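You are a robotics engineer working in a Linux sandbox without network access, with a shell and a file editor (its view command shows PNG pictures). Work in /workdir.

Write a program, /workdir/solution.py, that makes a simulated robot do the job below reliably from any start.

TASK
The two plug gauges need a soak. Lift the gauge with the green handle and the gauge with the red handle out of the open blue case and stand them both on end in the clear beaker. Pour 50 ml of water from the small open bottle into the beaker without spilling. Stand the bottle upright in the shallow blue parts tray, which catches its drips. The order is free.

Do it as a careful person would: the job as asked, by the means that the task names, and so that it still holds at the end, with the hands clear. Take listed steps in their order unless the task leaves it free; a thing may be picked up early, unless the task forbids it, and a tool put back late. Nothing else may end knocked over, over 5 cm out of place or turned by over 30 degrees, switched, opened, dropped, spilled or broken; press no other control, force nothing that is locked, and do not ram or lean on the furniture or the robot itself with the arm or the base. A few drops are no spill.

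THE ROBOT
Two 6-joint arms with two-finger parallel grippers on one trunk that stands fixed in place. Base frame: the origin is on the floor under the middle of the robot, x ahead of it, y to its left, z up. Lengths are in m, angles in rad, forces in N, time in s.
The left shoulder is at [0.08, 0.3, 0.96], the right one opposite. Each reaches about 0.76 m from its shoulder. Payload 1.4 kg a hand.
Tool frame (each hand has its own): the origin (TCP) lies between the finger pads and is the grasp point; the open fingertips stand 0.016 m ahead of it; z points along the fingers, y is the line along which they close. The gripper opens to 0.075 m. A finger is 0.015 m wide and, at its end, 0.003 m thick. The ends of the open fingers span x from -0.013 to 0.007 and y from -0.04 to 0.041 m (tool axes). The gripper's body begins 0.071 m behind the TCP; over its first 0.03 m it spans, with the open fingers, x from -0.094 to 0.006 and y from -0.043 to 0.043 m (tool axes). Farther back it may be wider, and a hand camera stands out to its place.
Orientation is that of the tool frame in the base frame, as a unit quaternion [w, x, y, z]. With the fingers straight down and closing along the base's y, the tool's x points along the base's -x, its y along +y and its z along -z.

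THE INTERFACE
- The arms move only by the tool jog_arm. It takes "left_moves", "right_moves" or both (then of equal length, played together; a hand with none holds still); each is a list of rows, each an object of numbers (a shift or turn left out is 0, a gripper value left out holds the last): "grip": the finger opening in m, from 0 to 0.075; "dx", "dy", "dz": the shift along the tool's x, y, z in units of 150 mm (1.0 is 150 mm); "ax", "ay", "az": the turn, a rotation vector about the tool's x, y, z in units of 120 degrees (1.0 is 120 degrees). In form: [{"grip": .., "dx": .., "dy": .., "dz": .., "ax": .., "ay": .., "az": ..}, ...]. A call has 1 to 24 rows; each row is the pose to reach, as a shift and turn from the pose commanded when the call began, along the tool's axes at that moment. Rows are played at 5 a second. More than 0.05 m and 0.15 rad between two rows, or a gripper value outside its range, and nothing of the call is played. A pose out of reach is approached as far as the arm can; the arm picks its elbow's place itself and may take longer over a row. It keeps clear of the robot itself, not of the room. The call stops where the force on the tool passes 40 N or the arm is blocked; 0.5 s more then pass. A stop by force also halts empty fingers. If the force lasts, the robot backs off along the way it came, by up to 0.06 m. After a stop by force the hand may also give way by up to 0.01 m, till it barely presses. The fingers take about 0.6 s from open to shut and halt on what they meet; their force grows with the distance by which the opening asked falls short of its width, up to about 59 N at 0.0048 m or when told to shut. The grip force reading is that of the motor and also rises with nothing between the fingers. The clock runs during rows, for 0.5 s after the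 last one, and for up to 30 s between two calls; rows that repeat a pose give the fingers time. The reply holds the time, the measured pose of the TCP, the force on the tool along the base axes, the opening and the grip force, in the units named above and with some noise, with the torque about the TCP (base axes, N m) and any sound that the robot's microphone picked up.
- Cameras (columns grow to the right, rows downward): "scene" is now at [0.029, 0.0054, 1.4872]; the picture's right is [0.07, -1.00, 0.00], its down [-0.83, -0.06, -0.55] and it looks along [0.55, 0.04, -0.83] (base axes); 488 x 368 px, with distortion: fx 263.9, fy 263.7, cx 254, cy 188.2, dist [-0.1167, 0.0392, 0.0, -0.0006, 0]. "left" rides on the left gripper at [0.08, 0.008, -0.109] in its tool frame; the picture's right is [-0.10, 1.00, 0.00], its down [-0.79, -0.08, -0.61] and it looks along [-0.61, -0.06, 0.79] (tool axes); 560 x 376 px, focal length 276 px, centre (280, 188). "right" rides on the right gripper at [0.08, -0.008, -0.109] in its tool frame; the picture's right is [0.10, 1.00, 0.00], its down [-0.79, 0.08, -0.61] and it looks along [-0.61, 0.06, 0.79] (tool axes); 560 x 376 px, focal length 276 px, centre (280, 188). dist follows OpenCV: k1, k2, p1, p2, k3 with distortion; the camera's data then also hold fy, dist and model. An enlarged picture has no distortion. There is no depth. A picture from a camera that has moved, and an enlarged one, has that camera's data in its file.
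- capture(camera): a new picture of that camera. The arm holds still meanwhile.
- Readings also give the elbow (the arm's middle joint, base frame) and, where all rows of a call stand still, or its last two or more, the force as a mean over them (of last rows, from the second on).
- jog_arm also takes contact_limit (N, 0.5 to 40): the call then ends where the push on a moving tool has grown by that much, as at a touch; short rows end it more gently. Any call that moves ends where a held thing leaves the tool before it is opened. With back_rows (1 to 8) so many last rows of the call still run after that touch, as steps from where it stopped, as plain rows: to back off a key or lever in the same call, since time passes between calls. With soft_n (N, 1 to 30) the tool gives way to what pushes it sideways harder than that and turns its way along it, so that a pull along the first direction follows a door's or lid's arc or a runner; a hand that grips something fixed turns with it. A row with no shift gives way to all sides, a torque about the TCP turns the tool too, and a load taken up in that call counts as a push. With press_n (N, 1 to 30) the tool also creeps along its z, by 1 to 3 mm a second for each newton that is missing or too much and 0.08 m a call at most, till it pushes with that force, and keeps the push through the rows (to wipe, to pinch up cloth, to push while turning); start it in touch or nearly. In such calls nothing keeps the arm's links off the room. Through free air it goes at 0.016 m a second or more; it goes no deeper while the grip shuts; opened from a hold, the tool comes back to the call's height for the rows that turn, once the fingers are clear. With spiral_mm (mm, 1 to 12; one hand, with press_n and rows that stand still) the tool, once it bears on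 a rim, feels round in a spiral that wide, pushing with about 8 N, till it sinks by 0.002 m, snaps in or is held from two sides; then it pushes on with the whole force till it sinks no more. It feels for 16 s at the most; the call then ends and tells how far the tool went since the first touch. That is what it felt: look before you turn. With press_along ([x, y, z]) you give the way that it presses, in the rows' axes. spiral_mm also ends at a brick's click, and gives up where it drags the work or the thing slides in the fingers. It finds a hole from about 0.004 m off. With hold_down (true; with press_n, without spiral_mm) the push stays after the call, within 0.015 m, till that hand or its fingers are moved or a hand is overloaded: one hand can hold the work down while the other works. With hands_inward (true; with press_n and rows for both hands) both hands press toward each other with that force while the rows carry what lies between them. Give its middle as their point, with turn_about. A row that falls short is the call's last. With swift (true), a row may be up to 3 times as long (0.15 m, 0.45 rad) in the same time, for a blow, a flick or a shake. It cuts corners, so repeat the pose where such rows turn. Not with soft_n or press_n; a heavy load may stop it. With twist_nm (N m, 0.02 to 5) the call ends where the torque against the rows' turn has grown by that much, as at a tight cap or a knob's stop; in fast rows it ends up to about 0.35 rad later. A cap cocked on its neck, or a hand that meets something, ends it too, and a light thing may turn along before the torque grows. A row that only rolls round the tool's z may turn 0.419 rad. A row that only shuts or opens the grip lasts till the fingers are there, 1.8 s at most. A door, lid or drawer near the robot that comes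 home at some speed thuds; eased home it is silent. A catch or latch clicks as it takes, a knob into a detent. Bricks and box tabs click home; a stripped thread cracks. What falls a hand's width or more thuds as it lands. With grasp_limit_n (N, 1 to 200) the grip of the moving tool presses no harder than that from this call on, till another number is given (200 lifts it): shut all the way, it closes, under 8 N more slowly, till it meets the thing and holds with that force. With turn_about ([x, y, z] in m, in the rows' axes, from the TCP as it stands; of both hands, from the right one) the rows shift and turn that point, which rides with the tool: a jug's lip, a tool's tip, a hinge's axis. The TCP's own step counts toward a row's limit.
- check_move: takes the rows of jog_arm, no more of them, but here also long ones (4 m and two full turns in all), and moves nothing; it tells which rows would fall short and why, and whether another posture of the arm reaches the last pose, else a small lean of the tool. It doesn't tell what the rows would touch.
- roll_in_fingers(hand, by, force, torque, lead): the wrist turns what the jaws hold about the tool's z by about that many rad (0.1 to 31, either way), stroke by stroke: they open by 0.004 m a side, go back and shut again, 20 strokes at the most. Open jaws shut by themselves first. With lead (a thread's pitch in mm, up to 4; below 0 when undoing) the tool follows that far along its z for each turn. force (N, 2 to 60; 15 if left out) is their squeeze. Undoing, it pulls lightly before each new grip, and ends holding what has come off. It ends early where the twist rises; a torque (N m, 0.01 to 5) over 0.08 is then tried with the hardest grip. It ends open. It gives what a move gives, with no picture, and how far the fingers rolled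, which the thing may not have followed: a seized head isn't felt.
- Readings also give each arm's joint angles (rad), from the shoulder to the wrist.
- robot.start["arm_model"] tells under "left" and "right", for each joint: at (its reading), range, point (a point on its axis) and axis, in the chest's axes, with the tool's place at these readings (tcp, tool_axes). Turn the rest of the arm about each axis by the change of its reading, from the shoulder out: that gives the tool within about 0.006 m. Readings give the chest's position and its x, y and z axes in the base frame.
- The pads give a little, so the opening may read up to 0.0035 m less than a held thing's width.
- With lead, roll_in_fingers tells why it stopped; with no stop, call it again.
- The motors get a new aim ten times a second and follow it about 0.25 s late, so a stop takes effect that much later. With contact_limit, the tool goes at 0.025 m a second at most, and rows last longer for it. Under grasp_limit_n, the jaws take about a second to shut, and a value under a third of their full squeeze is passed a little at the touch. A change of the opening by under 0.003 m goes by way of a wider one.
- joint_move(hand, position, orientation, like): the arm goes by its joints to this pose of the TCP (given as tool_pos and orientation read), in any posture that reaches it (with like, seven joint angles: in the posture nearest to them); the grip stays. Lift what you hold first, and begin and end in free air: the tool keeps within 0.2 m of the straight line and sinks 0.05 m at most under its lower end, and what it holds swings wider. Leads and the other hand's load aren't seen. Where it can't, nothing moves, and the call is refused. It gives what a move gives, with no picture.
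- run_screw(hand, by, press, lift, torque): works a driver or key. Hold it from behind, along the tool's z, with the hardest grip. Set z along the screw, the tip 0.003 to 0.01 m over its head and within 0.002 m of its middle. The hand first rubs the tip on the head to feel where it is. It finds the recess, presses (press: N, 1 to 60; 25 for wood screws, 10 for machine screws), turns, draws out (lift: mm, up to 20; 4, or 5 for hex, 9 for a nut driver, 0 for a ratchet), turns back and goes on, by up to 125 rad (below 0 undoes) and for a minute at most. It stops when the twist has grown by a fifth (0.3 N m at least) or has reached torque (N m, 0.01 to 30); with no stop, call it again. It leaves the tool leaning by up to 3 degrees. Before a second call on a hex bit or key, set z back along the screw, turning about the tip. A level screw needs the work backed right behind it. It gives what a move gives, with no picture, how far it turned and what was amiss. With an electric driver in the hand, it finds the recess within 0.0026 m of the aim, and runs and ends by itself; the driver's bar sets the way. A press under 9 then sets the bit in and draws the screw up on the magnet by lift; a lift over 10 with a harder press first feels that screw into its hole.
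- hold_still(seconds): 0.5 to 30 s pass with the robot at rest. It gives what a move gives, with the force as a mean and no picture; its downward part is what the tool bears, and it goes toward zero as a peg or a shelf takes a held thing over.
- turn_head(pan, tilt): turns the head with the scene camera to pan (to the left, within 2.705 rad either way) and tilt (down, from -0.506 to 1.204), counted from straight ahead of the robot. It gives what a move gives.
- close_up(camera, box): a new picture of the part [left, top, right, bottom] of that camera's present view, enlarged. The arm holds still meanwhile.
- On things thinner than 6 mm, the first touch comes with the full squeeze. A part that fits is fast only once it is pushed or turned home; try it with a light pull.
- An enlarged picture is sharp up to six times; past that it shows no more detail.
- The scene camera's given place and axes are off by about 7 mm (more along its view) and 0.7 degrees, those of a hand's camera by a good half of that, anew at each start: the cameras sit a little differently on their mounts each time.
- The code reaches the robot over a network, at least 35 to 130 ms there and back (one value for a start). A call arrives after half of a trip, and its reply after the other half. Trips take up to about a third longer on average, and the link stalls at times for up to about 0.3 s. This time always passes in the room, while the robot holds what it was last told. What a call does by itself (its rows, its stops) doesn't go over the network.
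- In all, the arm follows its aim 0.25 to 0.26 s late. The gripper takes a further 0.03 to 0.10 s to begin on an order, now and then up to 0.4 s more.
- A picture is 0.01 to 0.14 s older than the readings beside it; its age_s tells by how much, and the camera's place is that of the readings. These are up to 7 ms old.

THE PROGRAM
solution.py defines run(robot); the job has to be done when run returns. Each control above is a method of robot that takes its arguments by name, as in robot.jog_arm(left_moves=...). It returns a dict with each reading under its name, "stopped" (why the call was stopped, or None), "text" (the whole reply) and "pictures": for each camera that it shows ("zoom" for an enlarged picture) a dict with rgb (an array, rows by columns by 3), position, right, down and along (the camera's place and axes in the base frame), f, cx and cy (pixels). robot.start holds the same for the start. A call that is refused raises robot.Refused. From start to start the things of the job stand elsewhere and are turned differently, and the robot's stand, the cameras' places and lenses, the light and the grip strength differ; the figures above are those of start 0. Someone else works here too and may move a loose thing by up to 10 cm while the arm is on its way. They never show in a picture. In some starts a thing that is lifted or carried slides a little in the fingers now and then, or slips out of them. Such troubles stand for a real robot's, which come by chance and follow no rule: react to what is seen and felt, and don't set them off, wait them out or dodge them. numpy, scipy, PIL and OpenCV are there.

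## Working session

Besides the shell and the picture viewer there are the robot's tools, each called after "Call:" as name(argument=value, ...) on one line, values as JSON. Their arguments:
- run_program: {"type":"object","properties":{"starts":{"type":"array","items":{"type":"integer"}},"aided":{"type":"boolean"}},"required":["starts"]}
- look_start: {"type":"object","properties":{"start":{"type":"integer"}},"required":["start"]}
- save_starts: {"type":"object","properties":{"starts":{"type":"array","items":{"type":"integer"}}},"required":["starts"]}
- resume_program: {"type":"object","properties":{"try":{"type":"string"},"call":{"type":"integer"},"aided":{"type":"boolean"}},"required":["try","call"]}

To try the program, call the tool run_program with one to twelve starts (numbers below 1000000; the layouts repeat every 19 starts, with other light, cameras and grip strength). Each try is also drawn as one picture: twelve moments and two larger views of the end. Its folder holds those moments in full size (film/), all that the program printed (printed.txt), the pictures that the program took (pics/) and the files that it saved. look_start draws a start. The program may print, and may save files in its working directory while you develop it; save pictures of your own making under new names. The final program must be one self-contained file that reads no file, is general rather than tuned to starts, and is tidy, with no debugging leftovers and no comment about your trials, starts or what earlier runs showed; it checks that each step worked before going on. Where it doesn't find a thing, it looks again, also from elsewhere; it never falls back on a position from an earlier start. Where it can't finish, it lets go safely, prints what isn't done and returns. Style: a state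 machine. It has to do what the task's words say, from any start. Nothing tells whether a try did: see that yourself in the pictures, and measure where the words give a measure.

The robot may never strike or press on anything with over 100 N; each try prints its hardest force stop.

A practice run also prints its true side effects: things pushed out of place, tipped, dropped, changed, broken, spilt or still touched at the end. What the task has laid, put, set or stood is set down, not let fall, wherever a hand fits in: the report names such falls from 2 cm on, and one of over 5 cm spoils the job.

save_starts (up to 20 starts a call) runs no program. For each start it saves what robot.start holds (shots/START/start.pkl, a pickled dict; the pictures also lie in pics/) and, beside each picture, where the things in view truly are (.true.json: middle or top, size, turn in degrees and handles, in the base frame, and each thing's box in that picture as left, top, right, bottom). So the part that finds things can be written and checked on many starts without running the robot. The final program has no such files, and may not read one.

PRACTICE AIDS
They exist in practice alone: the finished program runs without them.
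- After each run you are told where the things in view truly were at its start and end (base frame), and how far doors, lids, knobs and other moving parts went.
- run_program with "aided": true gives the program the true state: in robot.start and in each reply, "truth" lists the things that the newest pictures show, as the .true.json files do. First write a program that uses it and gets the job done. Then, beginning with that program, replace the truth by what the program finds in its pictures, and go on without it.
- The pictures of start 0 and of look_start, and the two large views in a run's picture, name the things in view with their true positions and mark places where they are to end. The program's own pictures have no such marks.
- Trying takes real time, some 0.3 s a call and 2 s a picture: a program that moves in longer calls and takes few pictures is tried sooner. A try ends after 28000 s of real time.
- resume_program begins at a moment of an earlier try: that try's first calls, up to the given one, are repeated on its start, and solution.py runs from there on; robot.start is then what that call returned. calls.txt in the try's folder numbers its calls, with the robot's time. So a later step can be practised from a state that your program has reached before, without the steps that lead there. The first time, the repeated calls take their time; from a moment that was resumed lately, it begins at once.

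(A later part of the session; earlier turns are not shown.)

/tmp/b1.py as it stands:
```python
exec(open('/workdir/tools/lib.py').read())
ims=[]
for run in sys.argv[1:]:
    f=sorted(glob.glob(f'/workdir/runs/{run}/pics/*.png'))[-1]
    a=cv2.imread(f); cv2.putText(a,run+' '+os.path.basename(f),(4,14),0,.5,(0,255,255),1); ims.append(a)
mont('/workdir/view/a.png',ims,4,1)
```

Call:
run_program(starts=[159,155,157,158,160,161,163,164,166,168,170,184])

```text
start 159: the program ran to its end; ended at 453 s after 414 calls; force stops 0; side effects: none; picture: runs/052_start159/film.png
truly, at the start (base frame, m): green plug gauge middle [0.541, -0.15, 0.89], turned 180.0 degrees; sample beaker middle [0.514, 0.028, 0.927], turned -173.0 degrees; red plug gauge middle [0.491, -0.15, 0.89], turned 180.0 degrees; small water bottle middle [0.608, 0.267, 0.95], turned -166.0 degrees; parts tray top [0.435, 0.218, 0.884], turned 84.0 degrees; blue parts tray middle [0.435, 0.218, 0.889], turned 84.0 degrees; water bottle cap middle [0.45, 0.45, 0.887], turned -180.0 degrees; gauge case catch middle [0.449, -0.128, 0.905], slid to 0.022 (shut 0.0, open 0.022); blue gauge case middle [0.519, -0.15, 0.894], turned -180.0 degrees; belt emergency stop middle [0.455, 0.59, 0.961], slid to 0.0 (shut 0.0, open 0.008); gauge case lid middle [0.606, -0.151, 0.971], turned to 105.0 degrees (shut 0.0, open 105.0); belt speed dial middle [0.545, 0.59, 0.946], turned to 0.0 degrees (shut -90.0, open 90.0)
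truly, at the end (base frame, m): green plug gauge middle [0.505, 0.026, 0.924], turned 71.0 degrees; sample beaker middle [0.514, 0.028, 0.927], turned -173.0 degrees; red plug gauge middle [0.521, 0.044, 0.924], turned 108.0 degrees; small water bottle middle [0.437, 0.214, 0.954], turned 164.0 degrees; parts tray top [0.435, 0.218, 0.884], turned 84.0 degrees; belt emergency stop middle [0.455, 0.59, 0.961], slid to 0.0 (shut 0.0, open 0.008); water bottle cap middle [0.45, 0.45, 0.887], turned -180.0 degrees; belt speed dial middle [0.545, 0.59, 0.946], turned to 0.0 degrees (shut -90.0, open 90.0); blue parts tray middle [0.435, 0.218, 0.889], turned 84.0 degrees; right lane switch middle [0.545, 0.685, 0.943], turned to 0.0 degrees (shut -45.0, open 45.0); gauge case catch middle [0.449, -0.128, 0.905], slid to 0.022 (shut 0.0, open 0.022)
truly, parts that move: gauge case catch slides from 0 (shut) to 22 (open) mm: 22 at the start, 22 to 22 on the way, 22 at the end; belt emergency stop slides from 0 (shut) to 8 (open) mm: 0 at the start, 0 to 0 on the way, 0 at the end; gauge case lid turns from 0 (shut) to 105 (open) degrees: 105 at the start, 105 to 105 on the way, 105 at the end; belt speed dial turns from -90 (shut) to 90 (open) degrees: 0 at the start, 0 to 0 on the way, 0 at the end; right lane switch turns from -45 (shut) to 45 (open) degrees: 0 at the start, 0 to 0 on the way, 0 at the end; left lane switch turns from -45 (shut) to 45 (open) degrees: 0 at the start, 0 to 0 on the way, 0 at the end
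Setback in 'stand the green gauge': a pose is out of the right arm's reach
51 ml are in the beaker. The job is done.

start 155: the program ran to its end; ended at 403 s after 373 calls; force stops 0; side effects: none; picture: runs/052_start155/film.png
truly, at the start (base frame, m): green plug gauge middle [0.491, -0.1, 0.89], turned 180.0 degrees; sample beaker middle [0.418, 0.053, 0.927], turned 96.0 degrees; red plug gauge middle [0.441, -0.1, 0.89], turned 180.0 degrees; small water bottle middle [0.49, 0.295, 0.95], turned 18.0 degrees; parts tray top [0.38, 0.24, 0.884], turned -90.0 degrees; blue parts tray middle [0.38, 0.24, 0.889], turned -90.0 degrees; water bottle cap middle [0.4, 0.5, 0.887], turned -180.0 degrees; gauge case catch middle [0.399, -0.078, 0.905], slid to 0.022 (shut 0.0, open 0.022)
truly, at the end (base frame, m): green plug gauge middle [0.419, 0.053, 0.924], turned 123.0 degrees; sample beaker middle [0.422, 0.053, 0.927], turned 92.0 degrees; red plug gauge middle [0.436, 0.064, 0.924], turned 106.0 degrees; small water bottle middle [0.379, 0.249, 0.954], turned -13.0 degrees; parts tray top [0.38, 0.24, 0.884], turned -90.0 degrees; water bottle cap middle [0.4, 0.5, 0.887], turned -180.0 degrees; belt emergency stop middle [0.405, 0.64, 0.961], slid to 0.0 (shut 0.0, open 0.008); blue parts tray middle [0.38, 0.24, 0.889], turned -90.0 degrees; belt speed dial middle [0.495, 0.64, 0.946], turned to 0.0 degrees (shut -90.0, open 90.0); right lane switch middle [0.495, 0.735, 0.943], turned to 0.0 degrees (shut -45.0, open 45.0)
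truly, parts that move: gauge case catch slides from 0 (shut) to 22 (open) mm: 22 at the start, 22 to 22 on the way, 22 at the end; gauge case lid turns from 0 (shut) to 105 (open) degrees: 105 at the start, 104.9 to 105 on the way, 104.9 at the end; belt emergency stop slides from 0 (shut) to 8 (open) mm: 0 at the start, 0 to 0 on the way, 0 at the end; belt speed dial turns from -90 (shut) to 90 (open) degrees: 0 at the start, 0 to 0 on the way, 0 at the end; right lane switch turns from -45 (shut) to 45 (open) degrees: 0 at the start, 0 to 0 on the way, 0 at the end
51 ml are in the beaker. The job is done.

start 157: the program ran to its end; ended at 420 s after 361 calls; force stops 0; side effects: none; picture: runs/052_start157/film.png
truly, at the start (base frame, m): green plug gauge middle [0.541, -0.1, 0.89], turned 180.0 degrees; sample beaker middle [0.44, 0.096, 0.927], turned 95.0 degrees; red plug gauge middle [0.491, -0.1, 0.89], turned 180.0 degrees; small water bottle middle [0.547, 0.407, 0.95], turned 143.0 degrees; parts tray top [0.42, 0.238, 0.884], turned 0.0 degrees; blue parts tray middle [0.42, 0.238, 0.889], turned 0.0 degrees; water bottle cap middle [0.45, 0.5, 0.887], turned -180.0 degrees; gauge case catch middle [0.449, -0.078, 0.905], slid to 0.022 (shut 0.0, open 0.022); blue gauge case middle [0.519, -0.1, 0.894], turned -180.0 degrees; gauge case lid middle [0.606, -0.101, 0.971], turned to 105.0 degrees (shut 0.0, open 105.0); belt emergency stop middle [0.455, 0.64, 0.961], slid to 0.0 (shut 0.0, open 0.008); belt speed dial middle [0.545, 0.64, 0.946], turned to 0.0 degrees (shut -90.0, open 90.0)
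truly, at the end (base frame, m): green plug gauge middle [0.441, 0.098, 0.924], turned 117.0 degrees; sample beaker middle [0.44, 0.096, 0.927], turned 95.0 degrees; red plug gauge middle [0.446, 0.114, 0.924], turned 128.0 degrees; small water bottle middle [0.43, 0.238, 0.954], turned 72.0 degrees; parts tray top [0.423, 0.236, 0.884], turned 0.0 degrees; water bottle cap middle [0.45, 0.5, 0.887], turned -180.0 degrees; belt emergency stop middle [0.455, 0.64, 0.961], slid to 0.0 (shut 0.0, open 0.008); blue parts tray middle [0.423, 0.236, 0.889], turned 0.0 degrees; belt speed dial middle [0.545, 0.64, 0.946], turned to 0.0 degrees (shut -90.0, open 90.0); right lane switch middle [0.545, 0.735, 0.943], turned to 0.0 degrees (shut -45.0, open 45.0)
truly, parts that move: gauge case catch slides from 0 (shut) to 22 (open) mm: 22 at the start, 22 to 22 on the way, 22 at the end; gauge case lid turns from 0 (shut) to 105 (open) degrees: 105 at the start, 105 to 105 on the way, 105 at the end; belt emergency stop slides from 0 (shut) to 8 (open) mm: 0 at the start, 0 to 0 on the way, 0 at the end; belt speed dial turns from -90 (shut) to 90 (open) degrees: 0 at the start, 0 to 0 on the way, 0 at the end; right lane switch turns from -45 (shut) to 45 (open) degrees: 0 at the start, 0 to 0 on the way, 0 at the end
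48 ml are in the beaker. The job is done.

start 158: the program ran to its end; ended at 413 s after 362 calls; force stops 0; side effects: none; picture: runs/052_start158/film.png
truly, at the start (base frame, m): green plug gauge middle [0.541, -0.15, 0.89], turned 180.0 degrees; sample beaker middle [0.464, -0.003, 0.927], turned 51.0 degrees; red plug gauge middle [0.491, -0.15, 0.89], turned 180.0 degrees; small water bottle middle [0.566, 0.224, 0.95], turned -175.0 degrees; parts tray top [0.423, 0.177, 0.884], turned 171.0 degrees; blue parts tray middle [0.423, 0.177, 0.889], turned 171.0 degrees; water bottle cap middle [0.45, 0.45, 0.887], turned -180.0 degrees; gauge case catch middle [0.449, -0.128, 0.905], slid to 0.022 (shut 0.0, open 0.022); blue gauge case middle [0.519, -0.15, 0.894], turned -180.0 degrees; belt emergency stop middle [0.455, 0.59, 0.961], slid to 0.0 (shut 0.0, open 0.008); gauge case lid middle [0.606, -0.151, 0.971], turned to 105.0 degrees (shut 0.0, open 105.0); belt speed dial middle [0.545, 0.59, 0.946], turned to 0.0 degrees (shut -90.0, open 90.0)
truly, at the end (base frame, m): green plug gauge middle [0.463, -0.003, 0.924], turned 128.0 degrees; sample beaker middle [0.464, -0.003, 0.927], turned 51.0 degrees; red plug gauge middle [0.471, 0.016, 0.924], turned 125.0 degrees; small water bottle middle [0.425, 0.186, 0.954], turned 143.0 degrees; parts tray top [0.423, 0.177, 0.884], turned 171.0 degrees; belt emergency stop middle [0.455, 0.59, 0.961], slid to 0.0 (shut 0.0, open 0.008); water bottle cap middle [0.45, 0.45, 0.887], turned -180.0 degrees; belt speed dial middle [0.545, 0.59, 0.946], turned to 0.0 degrees (shut -90.0, open 90.0); blue parts tray middle [0.423, 0.177, 0.889], turned 171.0 degrees; right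 lane switch middle [0.545, 0.685, 0.943], turned to 0.0 degrees (shut -45.0, open 45.0)
truly, parts that move: gauge case catch slides from 0 (shut) to 22 (open) mm: 22 at the start, 22 to 22 on the way, 22 at the end; belt emergency stop slides from 0 (shut) to 8 (open) mm: 0 at the start, 0 to 0 on the way, 0 at the end; gauge case lid turns from 0 (shut) to 105 (open) degrees: 105 at the start, 105 to 105 on the way, 105 at the end; belt speed dial turns from -90 (shut) to 90 (open) degrees: 0 at the start, 0 to 0 on the way, 0 at the end; right lane switch turns from -45 (shut) to 45 (open) degrees: 0 at the start, 0 to 0 on the way, 0 at the end; left lane switch turns from -45 (shut) to 45 (open) degrees: 0 at the start, 0 to 0 on the way, 0 at the end
48 ml are in the beaker. The job is done.

start 160: the program ran to its end; ended at 407 s after 374 calls; force stops 0; side effects: none; picture: runs/052_start160/film.png
truly, at the start (base frame, m): green plug gauge middle [0.541, -0.1, 0.89], turned 180.0 degrees; sample beaker middle [0.43, 0.063, 0.927], turned 146.0 degrees; red plug gauge middle [0.491, -0.1, 0.89], turned 180.0 degrees; small water bottle middle [0.537, 0.193, 0.95], turned 160.0 degrees; parts tray top [0.43, 0.24, 0.884], turned -90.0 degrees; blue parts tray middle [0.43, 0.24, 0.889], turned -90.0 degrees; water bottle cap middle [0.45, 0.5, 0.887], turned -180.0 degrees; gauge case catch middle [0.449, -0.078, 0.905], slid to 0.022 (shut 0.0, open 0.022); blue gauge case middle [0.519, -0.1, 0.894], turned -180.0 degrees; gauge case lid middle [0.606, -0.101, 0.971], turned to 105.0 degrees (shut 0.0, open 105.0); belt speed dial middle [0.545, 0.64, 0.946], turned to 0.0 degrees (shut -90.0, open 90.0)
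truly, at the end (base frame, m): green plug gauge middle [0.434, 0.06, 0.924], turned -176.0 degrees; sample beaker middle [0.438, 0.061, 0.927], turned 148.0 degrees; red plug gauge middle [0.447, 0.074, 0.924], turned 110.0 degrees; small water bottle middle [0.436, 0.236, 0.954], turned 113.0 degrees; parts tray top [0.432, 0.239, 0.884], turned -90.0 degrees; water bottle cap middle [0.45, 0.5, 0.887], turned -180.0 degrees; belt emergency stop middle [0.455, 0.64, 0.961], slid to 0.0 (shut 0.0, open 0.008); blue parts tray middle [0.432, 0.239, 0.889], turned -90.0 degrees; belt speed dial middle [0.545, 0.64, 0.946], turned to 0.0 degrees (shut -90.0, open 90.0); right lane switch middle [0.545, 0.735, 0.943], turned to 0.0 degrees (shut -45.0, open 45.0)
truly, parts that move: gauge case catch slides from 0 (shut) to 22 (open) mm: 22 at the start, 22 to 22 on the way, 22 at the end; gauge case lid turns from 0 (shut) to 105 (open) degrees: 105 at the start, 105 to 105 on the way, 105 at the end; belt speed dial turns from -90 (shut) to 90 (open) degrees: 0 at the start, 0 to 0 on the way, 0 at the end; right lane switch turns from -45 (shut) to 45 (open) degrees: 0 at the start, 0 to 0 on the way, 0 at the end; belt emergency stop slides from 0 (shut) to 8 (open) mm: 0 at the start, 0 to 0 on the way, 0 at the end
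52 ml are in the beaker. The job is done.

start 161: the program ran to its end; ended at 367 s after 331 calls; force stops 0; side effects: none; picture: runs/052_start161/film.png
truly, at the start (base frame, m): green plug gauge middle [0.491, -0.1, 0.89], turned 180.0 degrees; sample beaker middle [0.414, 0.074, 0.927], turned 8.0 degrees; red plug gauge middle [0.441, -0.1, 0.89], turned 180.0 degrees; small water bottle middle [0.438, 0.376, 0.95], turned 61.0 degrees; parts tray top [0.393, 0.206, 0.884], turned -180.0 degrees; blue parts tray middle [0.393, 0.206, 0.889], turned -180.0 degrees; water bottle cap middle [0.4, 0.5, 0.887], turned -180.0 degrees; gauge case catch middle [0.399, -0.078, 0.905], slid to 0.022 (shut 0.0, open 0.022)
truly, at the end (base frame, m): green plug gauge middle [0.413, 0.071, 0.924], turned 125.0 degrees; sample beaker middle [0.414, 0.074, 0.927], turned 8.0 degrees; red plug gauge middle [0.426, 0.086, 0.924], turned 113.0 degrees; small water bottle middle [0.396, 0.195, 0.954], turned 3.0 degrees; parts tray top [0.394, 0.204, 0.884], turned -180.0 degrees; water bottle cap middle [0.4, 0.5, 0.887], turned -180.0 degrees; belt emergency stop middle [0.405, 0.64, 0.961], slid to 0.0 (shut 0.0, open 0.008); belt speed dial middle [0.495, 0.64, 0.946], turned to 0.0 degrees (shut -90.0, open 90.0); blue parts tray middle [0.394, 0.204, 0.889], turned -180.0 degrees; right lane switch middle [0.495, 0.735, 0.943], turned to 0.0 degrees (shut -45.0, open 45.0)
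truly, parts that move: gauge case catch slides from 0 (shut) to 22 (open) mm: 22 at the start, 22 to 22 on the way, 22 at the end; belt speed dial turns from -90 (shut) to 90 (open) degrees: 0 at the start, 0 to 0 on the way, 0 at the end; gauge case lid turns from 0 (shut) to 105 (open) degrees: 105 at the start, 104.9 to 105 on the way, 104.9 at the end; belt emergency stop slides from 0 (shut) to 8 (open) mm: 0 at the start, 0 to 0 on the way, 0 at the end; right lane switch turns from -45 (shut) to 45 (open) degrees: 0 at the start, 0 to 0 on the way, 0 at the end
48 ml are in the beaker. The job is done.

start 163: the program ran to its end; ended at 479 s after 438 calls; force stops 0; side effects: none; picture: runs/052_start163/film.png
truly, at the start (base frame, m): green plug gauge middle [0.541, -0.15, 0.89], turned 180.0 degrees; sample beaker middle [0.531, -0.01, 0.927], turned -76.0 degrees; red plug gauge middle [0.491, -0.15, 0.89], turned 180.0 degrees; small water bottle middle [0.599, 0.299, 0.95], turned -119.0 degrees; parts tray top [0.428, 0.204, 0.884], turned -114.0 degrees; blue parts tray middle [0.428, 0.204, 0.889], turned -114.0 degrees; gauge case catch middle [0.449, -0.128, 0.905], slid to 0.022 (shut 0.0, open 0.022); blue gauge case middle [0.519, -0.15, 0.894], turned -180.0 degrees; gauge case lid middle [0.606, -0.151, 0.971], turned to 105.0 degrees (shut 0.0, open 105.0); belt speed dial middle [0.545, 0.59, 0.946], turned to 0.0 degrees (shut -90.0, open 90.0)
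truly, at the end (base frame, m): green plug gauge middle [0.528, -0.011, 0.924], turned 126.0 degrees; sample beaker middle [0.531, -0.01, 0.927], turned -76.0 degrees; red plug gauge middle [0.546, -0.001, 0.924], turned 31.0 degrees; small water bottle middle [0.419, 0.224, 0.954], turned -170.0 degrees; parts tray top [0.429, 0.203, 0.884], turned -114.0 degrees; belt emergency stop middle [0.455, 0.59, 0.961], slid to 0.0 (shut 0.0, open 0.008); water bottle cap middle [0.45, 0.45, 0.887], turned -180.0 degrees; belt speed dial middle [0.545, 0.59, 0.946], turned to 0.0 degrees (shut -90.0, open 90.0); blue parts tray middle [0.429, 0.203, 0.889], turned -114.0 degrees; right lane switch middle [0.545, 0.685, 0.943], turned to 0.0 degrees (shut -45.0, open 45.0); gauge case catch middle [0.453, -0.128, 0.905], slid to 0.022 (shut 0.0, open 0.022)
truly, parts that move: gauge case catch slides from 0 (shut) to 22 (open) mm: 22 at the start, 22 to 22 on the way, 22 at the end; gauge case lid turns from 0 (shut) to 105 (open) degrees: 105 at the start, 105 to 105 on the way, 105 at the end; belt speed dial turns from -90 (shut) to 90 (open) degrees: 0 at the start, 0 to 0 on the way, 0 at the end; belt emergency stop slides from 0 (shut) to 8 (open) mm: 0 at the start, 0 to 0 on the way, 0 at the end; right lane switch turns from -45 (shut) to 45 (open) degrees: 0 at the start, 0 to 0 on the way, 0 at the end; left lane switch turns from -45 (shut) to 45 (open) degrees: 0 at the start, 0 to 0 on the way, 0 at the end
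Setback in 'stand the red gauge': the gauge's handle slipped out of the fingers
Setback in 'look round': the right arm stopped short: stopped in row 1 (right hand): the held thing left the tool; the commanded pose is now the measured one
Setback in 'stand the red gauge': the left arm stopped short: stopped in row 2 (right hand): the held thing left the tool; the commanded pose is now the measured one
48 ml are in the beaker. The job is done.

start 164: the program ran to its end; ended at 611 s after 540 calls; force stops 0; side effects: none; picture: runs/052_start164/film.png
truly, at the start (base frame, m): green plug gauge middle [0.541, -0.15, 0.89], turned 180.0 degrees; sample beaker middle [0.475, 0.012, 0.927], turned 147.0 degrees; red plug gauge middle [0.491, -0.15, 0.89], turned 180.0 degrees; small water bottle middle [0.56, 0.301, 0.95], turned 90.0 degrees; parts tray top [0.439, 0.235, 0.884], turned -78.0 degrees; blue parts tray middle [0.439, 0.235, 0.889], turned -78.0 degrees; water bottle cap middle [0.45, 0.45, 0.887], turned -180.0 degrees; gauge case catch middle [0.449, -0.128, 0.905], slid to 0.022 (shut 0.0, open 0.022); blue gauge case middle [0.519, -0.15, 0.894], turned -180.0 degrees; belt emergency stop middle [0.455, 0.59, 0.961], slid to 0.0 (shut 0.0, open 0.008); gauge case lid middle [0.606, -0.151, 0.971], turned to 105.0 degrees (shut 0.0, open 105.0); belt speed dial middle [0.545, 0.59, 0.946], turned to 0.0 degrees (shut -90.0, open 90.0)
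truly, at the end (base frame, m): green plug gauge middle [0.471, 0.017, 0.924], turned -174.0 degrees; sample beaker middle [0.476, 0.015, 0.927], turned 148.0 degrees; red plug gauge middle [0.486, 0.027, 0.924], turned 38.0 degrees; small water bottle middle [0.447, 0.227, 0.954], turned 45.0 degrees; parts tray top [0.442, 0.233, 0.884], turned -78.0 degrees; water bottle cap middle [0.45, 0.45, 0.887], turned -180.0 degrees; belt emergency stop middle [0.455, 0.59, 0.961], slid to 0.0 (shut 0.0, open 0.008); blue parts tray middle [0.442, 0.233, 0.889], turned -78.0 degrees; belt speed dial middle [0.545, 0.59, 0.946], turned to 0.0 degrees (shut -90.0, open 90.0); right lane switch middle [0.545, 0.685, 0.943], turned to 0.0 degrees (shut -45.0, open 45.0)
truly, parts that move: gauge case catch slides from 0 (shut) to 22 (open) mm: 22 at the start, 22 to 22 on the way, 22 at the end; belt emergency stop slides from 0 (shut) to 8 (open) mm: 0 at the start, 0 to 0 on the way, 0 at the end; gauge case lid turns from 0 (shut) to 105 (open) degrees: 105 at the start, 105 to 105 on the way, 105 at the end; belt speed dial turns from -90 (shut) to 90 (open) degrees: 0 at the start, 0 to 0 on the way, 0 at the end; right lane switch turns from -45 (shut) to 45 (open) degrees: 0 at the start, 0 to 0 on the way, 0 at the end; left lane switch turns from -45 (shut) to 45 (open) degrees: 0 at the start, 0 to 0 on the way, 0 at the end
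Setback in 'stand the red gauge': the right arm stopped short: stopped in row 2 (right hand): the held thing left the tool; the commanded pose is now the measured one
Setback in 'stand the red gauge': the gauge slipped out of the fingers
Setback in 'look round': the right arm stopped short: stopped in row 1 (right hand): the held thing left the tool; the commanded pose is now the measured one
Setback in 'stand the red gauge': the fingers missed the gauge's handle
Setback in 'stand the green gauge': the right arm stopped short: stopped in row 13 (right hand): the held thing left the tool; the commanded pose is now the measured one
47 ml are in the beaker. The job is done.

start 166: the program ran to its end; ended at 397 s after 370 calls; force stops 0; side effects: none; picture: runs/052_start166/film.png
truly, at the start (base frame, m): green plug gauge middle [0.491, -0.2, 0.89], turned 180.0 degrees; sample beaker middle [0.515, 0.001, 0.927], turned 42.0 degrees; red plug gauge middle [0.441, -0.2, 0.89], turned 180.0 degrees; small water bottle middle [0.488, 0.279, 0.95], turned -155.0 degrees; parts tray top [0.373, 0.2, 0.884], turned -91.0 degrees; blue parts tray middle [0.373, 0.2, 0.889], turned -91.0 degrees; water bottle cap middle [0.4, 0.4, 0.887], turned -180.0 degrees; belt emergency stop middle [0.405, 0.54, 0.961], slid to 0.0 (shut 0.0, open 0.008); belt speed dial middle [0.495, 0.54, 0.946], turned to 0.0 degrees (shut -90.0, open 90.0); gauge case catch middle [0.399, -0.178, 0.905], slid to 0.022 (shut 0.0, open 0.022); blue gauge case middle [0.469, -0.2, 0.894], turned -180.0 degrees; gauge case lid middle [0.556, -0.201, 0.971], turned to 105.0 degrees (shut 0.0, open 105.0)
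truly, at the end (base frame, m): green plug gauge middle [0.516, -0.001, 0.924], turned 100.0 degrees; sample beaker middle [0.514, 0.002, 0.927], turned 42.0 degrees; red plug gauge middle [0.521, 0.021, 0.924], turned 127.0 degrees; small water bottle middle [0.386, 0.205, 0.954], turned -175.0 degrees; parts tray top [0.376, 0.198, 0.884], turned -91.0 degrees; belt emergency stop middle [0.405, 0.54, 0.961], slid to 0.0 (shut 0.0, open 0.008); water bottle cap middle [0.4, 0.4, 0.887], turned -180.0 degrees; belt speed dial middle [0.495, 0.54, 0.946], turned to 0.0 degrees (shut -90.0, open 90.0); right lane switch middle [0.495, 0.635, 0.943], turned to 0.0 degrees (shut -45.0, open 45.0); blue parts tray middle [0.376, 0.198, 0.889], turned -91.0 degrees; gauge case catch middle [0.4, -0.178, 0.905], slid to 0.022 (shut 0.0, open 0.022); left lane switch middle [0.495, 0.715, 0.943], turned to 0.0 degrees (shut -45.0, open 45.0); blue gauge case middle [0.469, -0.2, 0.894], turned 180.0 degrees
truly, parts that move: belt emergency stop slides from 0 (shut) to 8 (open) mm: 0 at the start, 0 to 0 on the way, 0 at the end; belt speed dial turns from -90 (shut) to 90 (open) degrees: 0 at the start, 0 to 0 on the way, 0 at the end; gauge case catch slides from 0 (shut) to 22 (open) mm: 22 at the start, 22 to 22 on the way, 22 at the end; gauge case lid turns from 0 (shut) to 105 (open) degrees: 105 at the start, 104.4 to 105 on the way, 104.4 at the end; right lane switch turns from -45 (shut) to 45 (open) degrees: 0 at the start, 0 to 0 on the way, 0 at the end; left lane switch turns from -45 (shut) to 45 (open) degrees: 0 at the start, 0 to 0 on the way, 0 at the end
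49 ml are in the beaker. The job is done.

start 168: the program ran to its end; ended at 457 s after 408 calls; force stops 0; side effects: none; picture: runs/052_start168/film.png
truly, at the start (base frame, m): green plug gauge middle [0.541, -0.2, 0.89], turned 180.0 degrees; sample beaker middle [0.554, -0.009, 0.927], turned -134.0 degrees; red plug gauge middle [0.491, -0.2, 0.89], turned 180.0 degrees; small water bottle middle [0.569, 0.278, 0.95], turned -98.0 degrees; parts tray top [0.529, 0.147, 0.884], turned -11.0 degrees; gauge case catch middle [0.449, -0.178, 0.905], slid to 0.022 (shut 0.0, open 0.022); blue gauge case middle [0.519, -0.2, 0.894], turned -180.0 degrees; blue parts tray middle [0.529, 0.147, 0.889], turned -11.0 degrees; gauge case lid middle [0.606, -0.201, 0.971], turned to 105.0 degrees (shut 0.0, open 105.0); right lane switch middle [0.545, 0.635, 0.943], turned to 0.0 degrees (shut -45.0, open 45.0)
truly, at the end (base frame, m): green plug gauge middle [0.551, -0.012, 0.924], turned 155.0 degrees; sample beaker middle [0.554, -0.009, 0.927], turned -134.0 degrees; red plug gauge middle [0.565, 0.002, 0.924], turned 79.0 degrees; small water bottle middle [0.536, 0.144, 0.954], turned -133.0 degrees; parts tray top [0.533, 0.146, 0.884], turned -11.0 degrees; belt emergency stop middle [0.455, 0.54, 0.961], slid to 0.0 (shut 0.0, open 0.008); water bottle cap middle [0.45, 0.4, 0.887], turned -180.0 degrees; belt speed dial middle [0.545, 0.54, 0.946], turned to 0.0 degrees (shut -90.0, open 90.0); right lane switch middle [0.545, 0.635, 0.943], turned to 0.0 degrees (shut -45.0, open 45.0); gauge case catch middle [0.451, -0.177, 0.905], slid to 0.022 (shut 0.0, open 0.022); left lane switch middle [0.545, 0.715, 0.943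], turned to 0.0 degrees (shut -45.0, open 45.0)
truly, parts that move: gauge case catch slides from 0 (shut) to 22 (open) mm: 22 at the start, 22 to 22 on the way, 22 at the end; gauge case lid turns from 0 (shut) to 105 (open) degrees: 105 at the start, 105 to 105 on the way, 105 at the end; right lane switch turns from -45 (shut) to 45 (open) degrees: 0 at the start, 0 to 0 on the way, 0 at the end; belt emergency stop slides from 0 (shut) to 8 (open) mm: 0 at the start, 0 to 0 on the way, 0 at the end; belt speed dial turns from -90 (shut) to 90 (open) degrees: 0 at the start, 0 to 0 on the way, 0 at the end; left lane switch turns from -45 (shut) to 45 (open) degrees: 0 at the start, 0 to 0 on the way, 0 at the end
Setback in 'stand the green gauge': the cameras do not both see the gauge over the beaker
48 ml are in the beaker. The job is done.

start 170: the program ran to its end; ended at 444 s after 404 calls; force stops 0; side effects: none; picture: runs/052_start170/film.png
truly, at the start (base frame, m): green plug gauge middle [0.541, -0.15, 0.89], turned 180.0 degrees; sample beaker middle [0.552, 0.065, 0.927], turned -107.0 degrees; red plug gauge middle [0.491, -0.15, 0.89], turned 180.0 degrees; small water bottle middle [0.575, 0.16, 0.95], turned -31.0 degrees; parts tray top [0.431, 0.211, 0.884], turned -108.0 degrees; blue parts tray middle [0.431, 0.211, 0.889], turned -108.0 degrees; water bottle cap middle [0.45, 0.45, 0.887], turned -180.0 degrees; gauge case catch middle [0.449, -0.128, 0.905], slid to 0.022 (shut 0.0, open 0.022); blue gauge case middle [0.519, -0.15, 0.894], turned -180.0 degrees; belt emergency stop middle [0.455, 0.59, 0.961], slid to 0.0 (shut 0.0, open 0.008); gauge case lid middle [0.606, -0.151, 0.971], turned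 to 105.0 degrees (shut 0.0, open 105.0); belt speed dial middle [0.545, 0.59, 0.946], turned to 0.0 degrees (shut -90.0, open 90.0)
truly, at the end (base frame, m): green plug gauge middle [0.549, 0.066, 0.924], turned 162.0 degrees; sample beaker middle [0.55, 0.066, 0.927], turned -108.0 degrees; red plug gauge middle [0.563, 0.076, 0.924], turned 75.0 degrees; small water bottle middle [0.443, 0.208, 0.954], turned -38.0 degrees; parts tray top [0.432, 0.211, 0.884], turned -108.0 degrees; water bottle cap middle [0.45, 0.45, 0.887], turned -180.0 degrees; belt emergency stop middle [0.455, 0.59, 0.961], slid to 0.0 (shut 0.0, open 0.008); belt speed dial middle [0.545, 0.59, 0.946], turned to 0.0 degrees (shut -90.0, open 90.0); blue parts tray middle [0.432, 0.211, 0.889], turned -108.0 degrees; right lane switch middle [0.545, 0.685, 0.943], turned to 0.0 degrees (shut -45.0, open 45.0)
truly, parts that move: gauge case catch slides from 0 (shut) to 22 (open) mm: 22 at the start, 22 to 22 on the way, 22 at the end; belt emergency stop slides from 0 (shut) to 8 (open) mm: 0 at the start, 0 to 0 on the way, 0 at the end; gauge case lid turns from 0 (shut) to 105 (open) degrees: 105 at the start, 105 to 105 on the way, 105 at the end; belt speed dial turns from -90 (shut) to 90 (open) degrees: 0 at the start, 0 to 0 on the way, 0 at the end; right lane switch turns from -45 (shut) to 45 (open) degrees: 0 at the start, 0 to 0 on the way, 0 at the end; left lane switch turns from -45 (shut) to 45 (open) degrees: 0 at the start, 0 to 0 on the way, 0 at the end
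Setback in 'stand the red gauge': the gauge is not where it should be
48 ml are in the beaker. The job is done.

start 184: the program ran to its end; ended at 404 s after 376 calls; force stops 0; side effects: none; picture: runs/052_start184/film.png
truly, at the start (base frame, m): green plug gauge middle [0.541, -0.1, 0.89], turned 180.0 degrees; sample beaker middle [0.601, 0.108, 0.927], turned -99.0 degrees; red plug gauge middle [0.491, -0.1, 0.89], turned 180.0 degrees; small water bottle middle [0.605, 0.271, 0.95], turned -53.0 degrees; parts tray top [0.458, 0.126, 0.884], turned -163.0 degrees; blue parts tray middle [0.458, 0.126, 0.889], turned -163.0 degrees; water bottle cap middle [0.45, 0.5, 0.887], turned -180.0 degrees; gauge case catch middle [0.449, -0.078, 0.905], slid to 0.022 (shut 0.0, open 0.022); blue gauge case middle [0.519, -0.1, 0.894], turned -180.0 degrees; gauge case lid middle [0.606, -0.101, 0.971], turned to 105.0 degrees (shut 0.0, open 105.0); belt emergency stop middle [0.455, 0.64, 0.961], slid to 0.0 (shut 0.0, open 0.008); belt speed dial middle [0.545, 0.64, 0.946], turned to 0.0 degrees (shut -90.0, open 90.0)
truly, at the end (base frame, m): green plug gauge middle [0.595, 0.108, 0.924], turned 110.0 degrees; sample beaker middle [0.599, 0.109, 0.927], turned -101.0 degrees; red plug gauge middle [0.614, 0.117, 0.924], turned 98.0 degrees; small water bottle middle [0.466, 0.129, 0.954], turned -108.0 degrees; parts tray top [0.462, 0.124, 0.884], turned -163.0 degrees; water bottle cap middle [0.45, 0.5, 0.887], turned -180.0 degrees; belt emergency stop middle [0.455, 0.64, 0.961], slid to 0.0 (shut 0.0, open 0.008); belt speed dial middle [0.545, 0.64, 0.946], turned to 0.0 degrees (shut -90.0, open 90.0); right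 lane switch middle [0.545, 0.735, 0.943], turned to 0.0 degrees (shut -45.0, open 45.0)
truly, parts that move: gauge case catch slides from 0 (shut) to 22 (open) mm: 22 at the start, 22 to 22 on the way, 22 at the end; gauge case lid turns from 0 (shut) to 105 (open) degrees: 105 at the start, 105 to 105 on the way, 105 at the end; belt emergency stop slides from 0 (shut) to 8 (open) mm: 0 at the start, 0 to 0 on the way, 0 at the end; belt speed dial turns from -90 (shut) to 90 (open) degrees: 0 at the start, 0 to 0 on the way, 0 at the end; right lane switch turns from -45 (shut) to 45 (open) degrees: 0 at the start, 0 to 0 on the way, 0 at the end
51 ml are in the beaker. The job is done.
```

```bash
cd /workdir; cmp solution.py runs/052_start184/solution.py && echo "same as run"; python /tmp/b1.py $(ls runs | grep ^052)
```

```text
same as run
```

View /workdir/view/a.png

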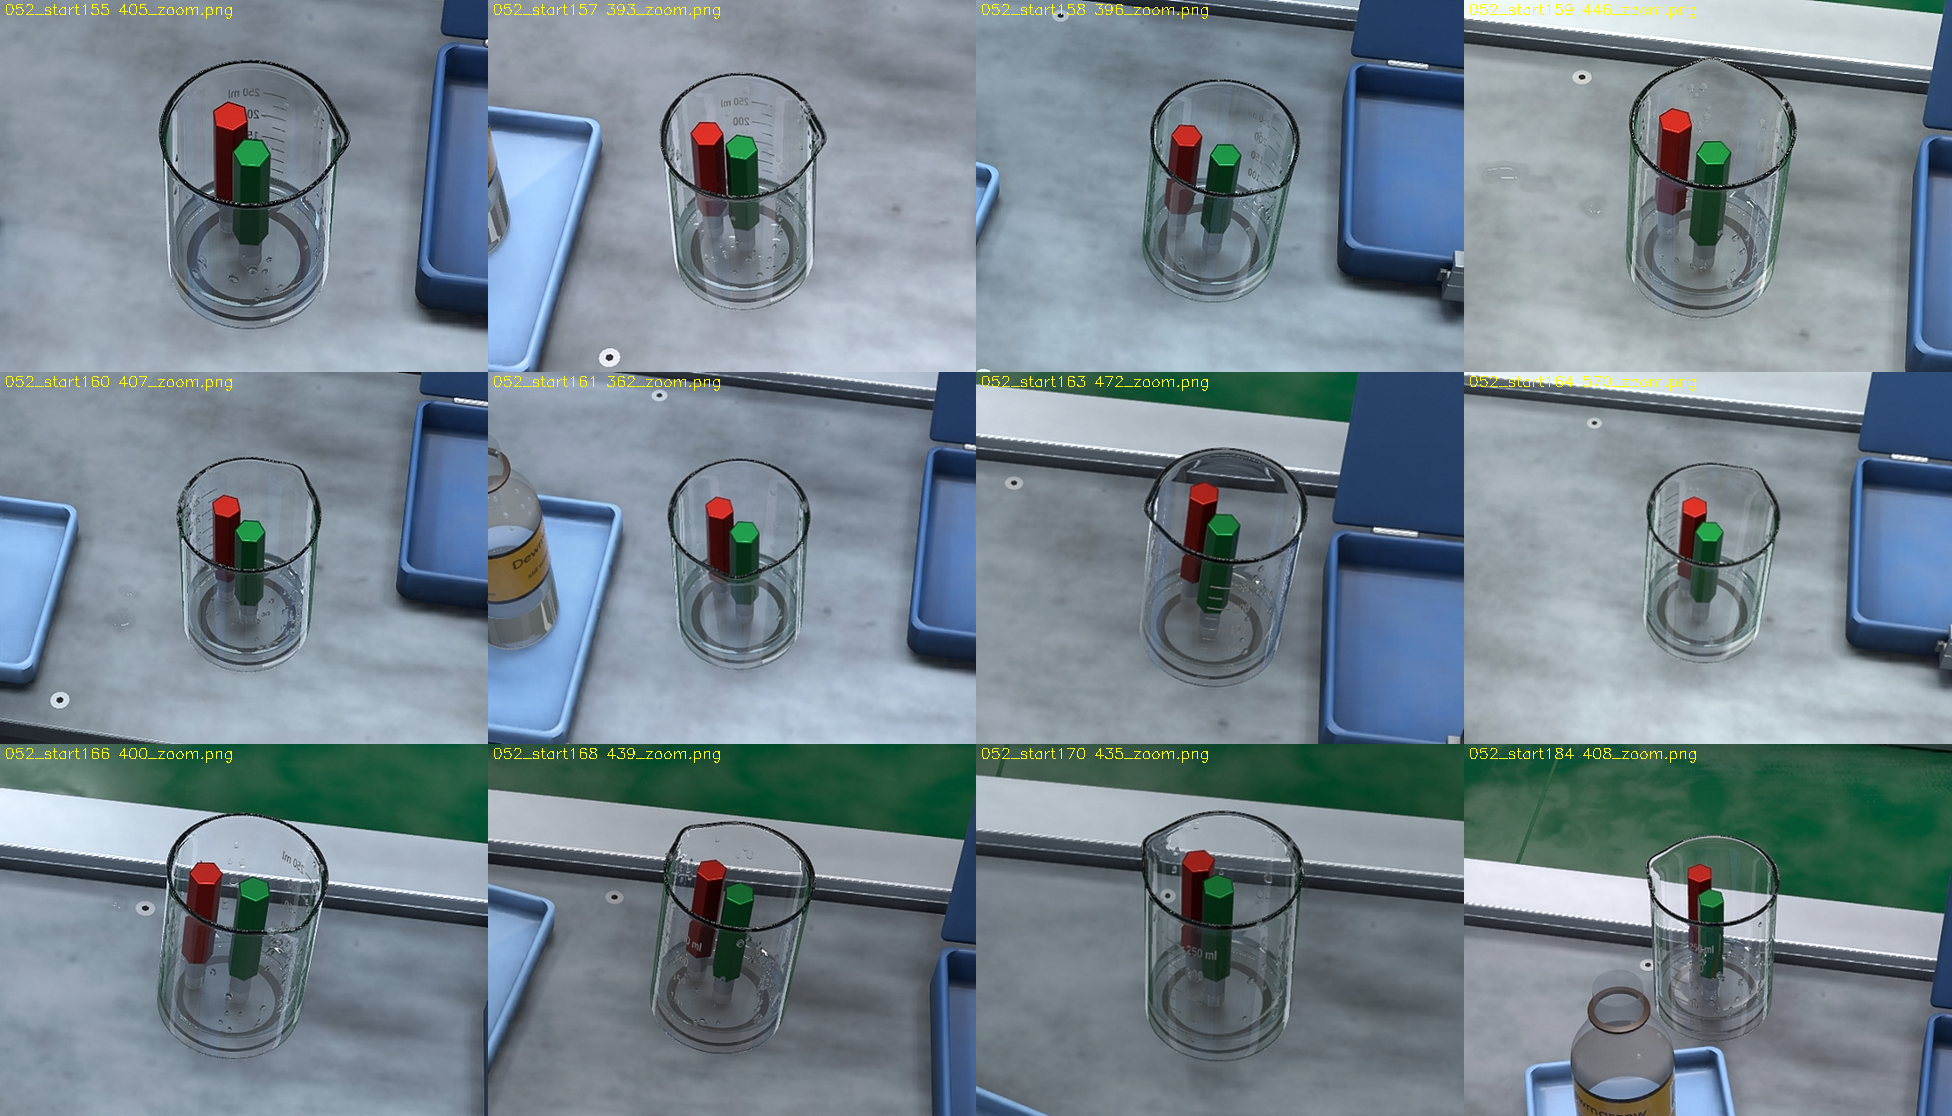

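View /workdir/runs/052_start164/film.png

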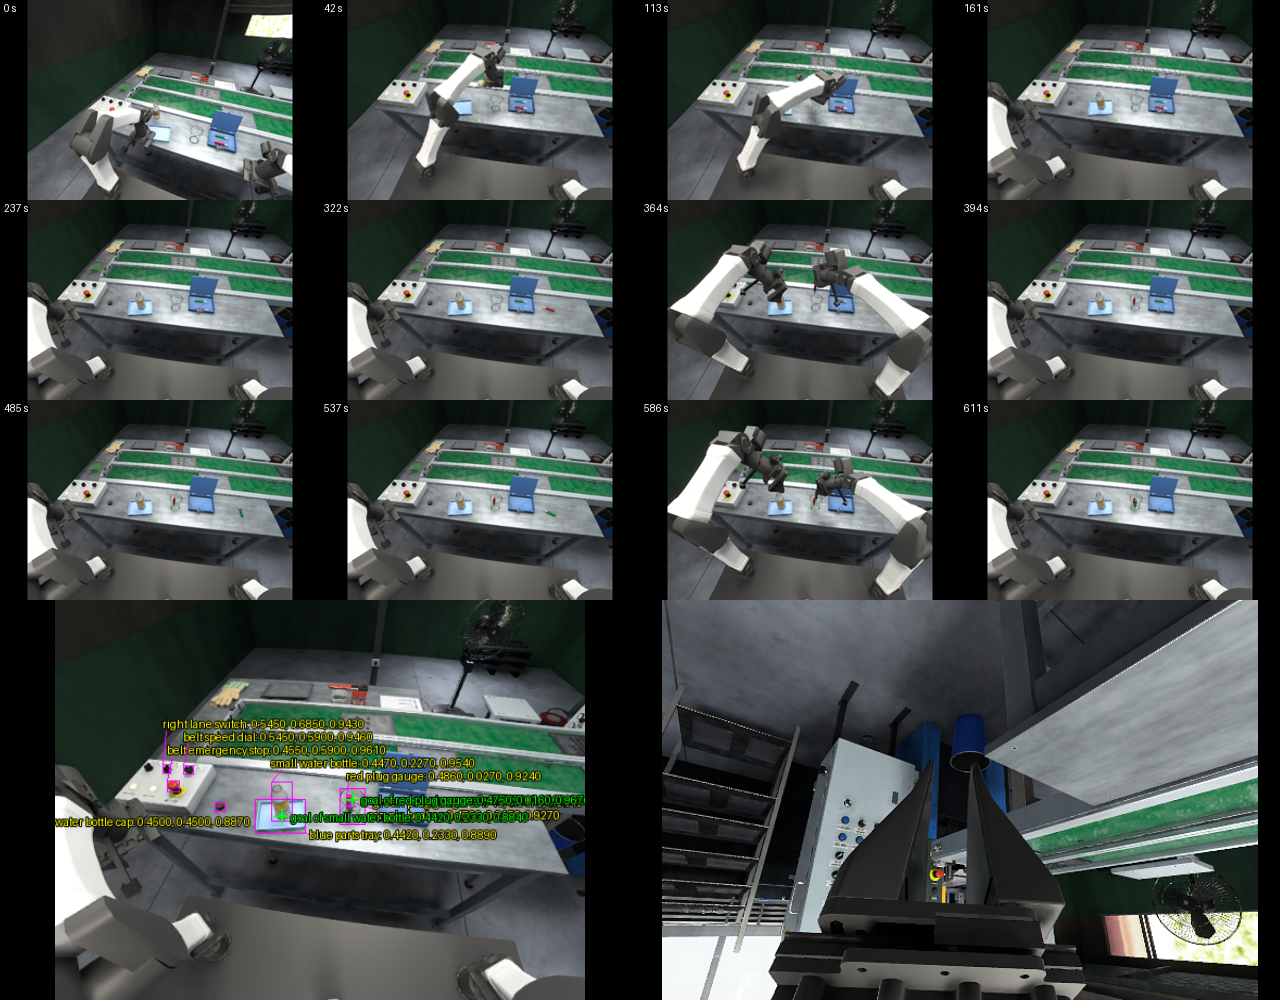

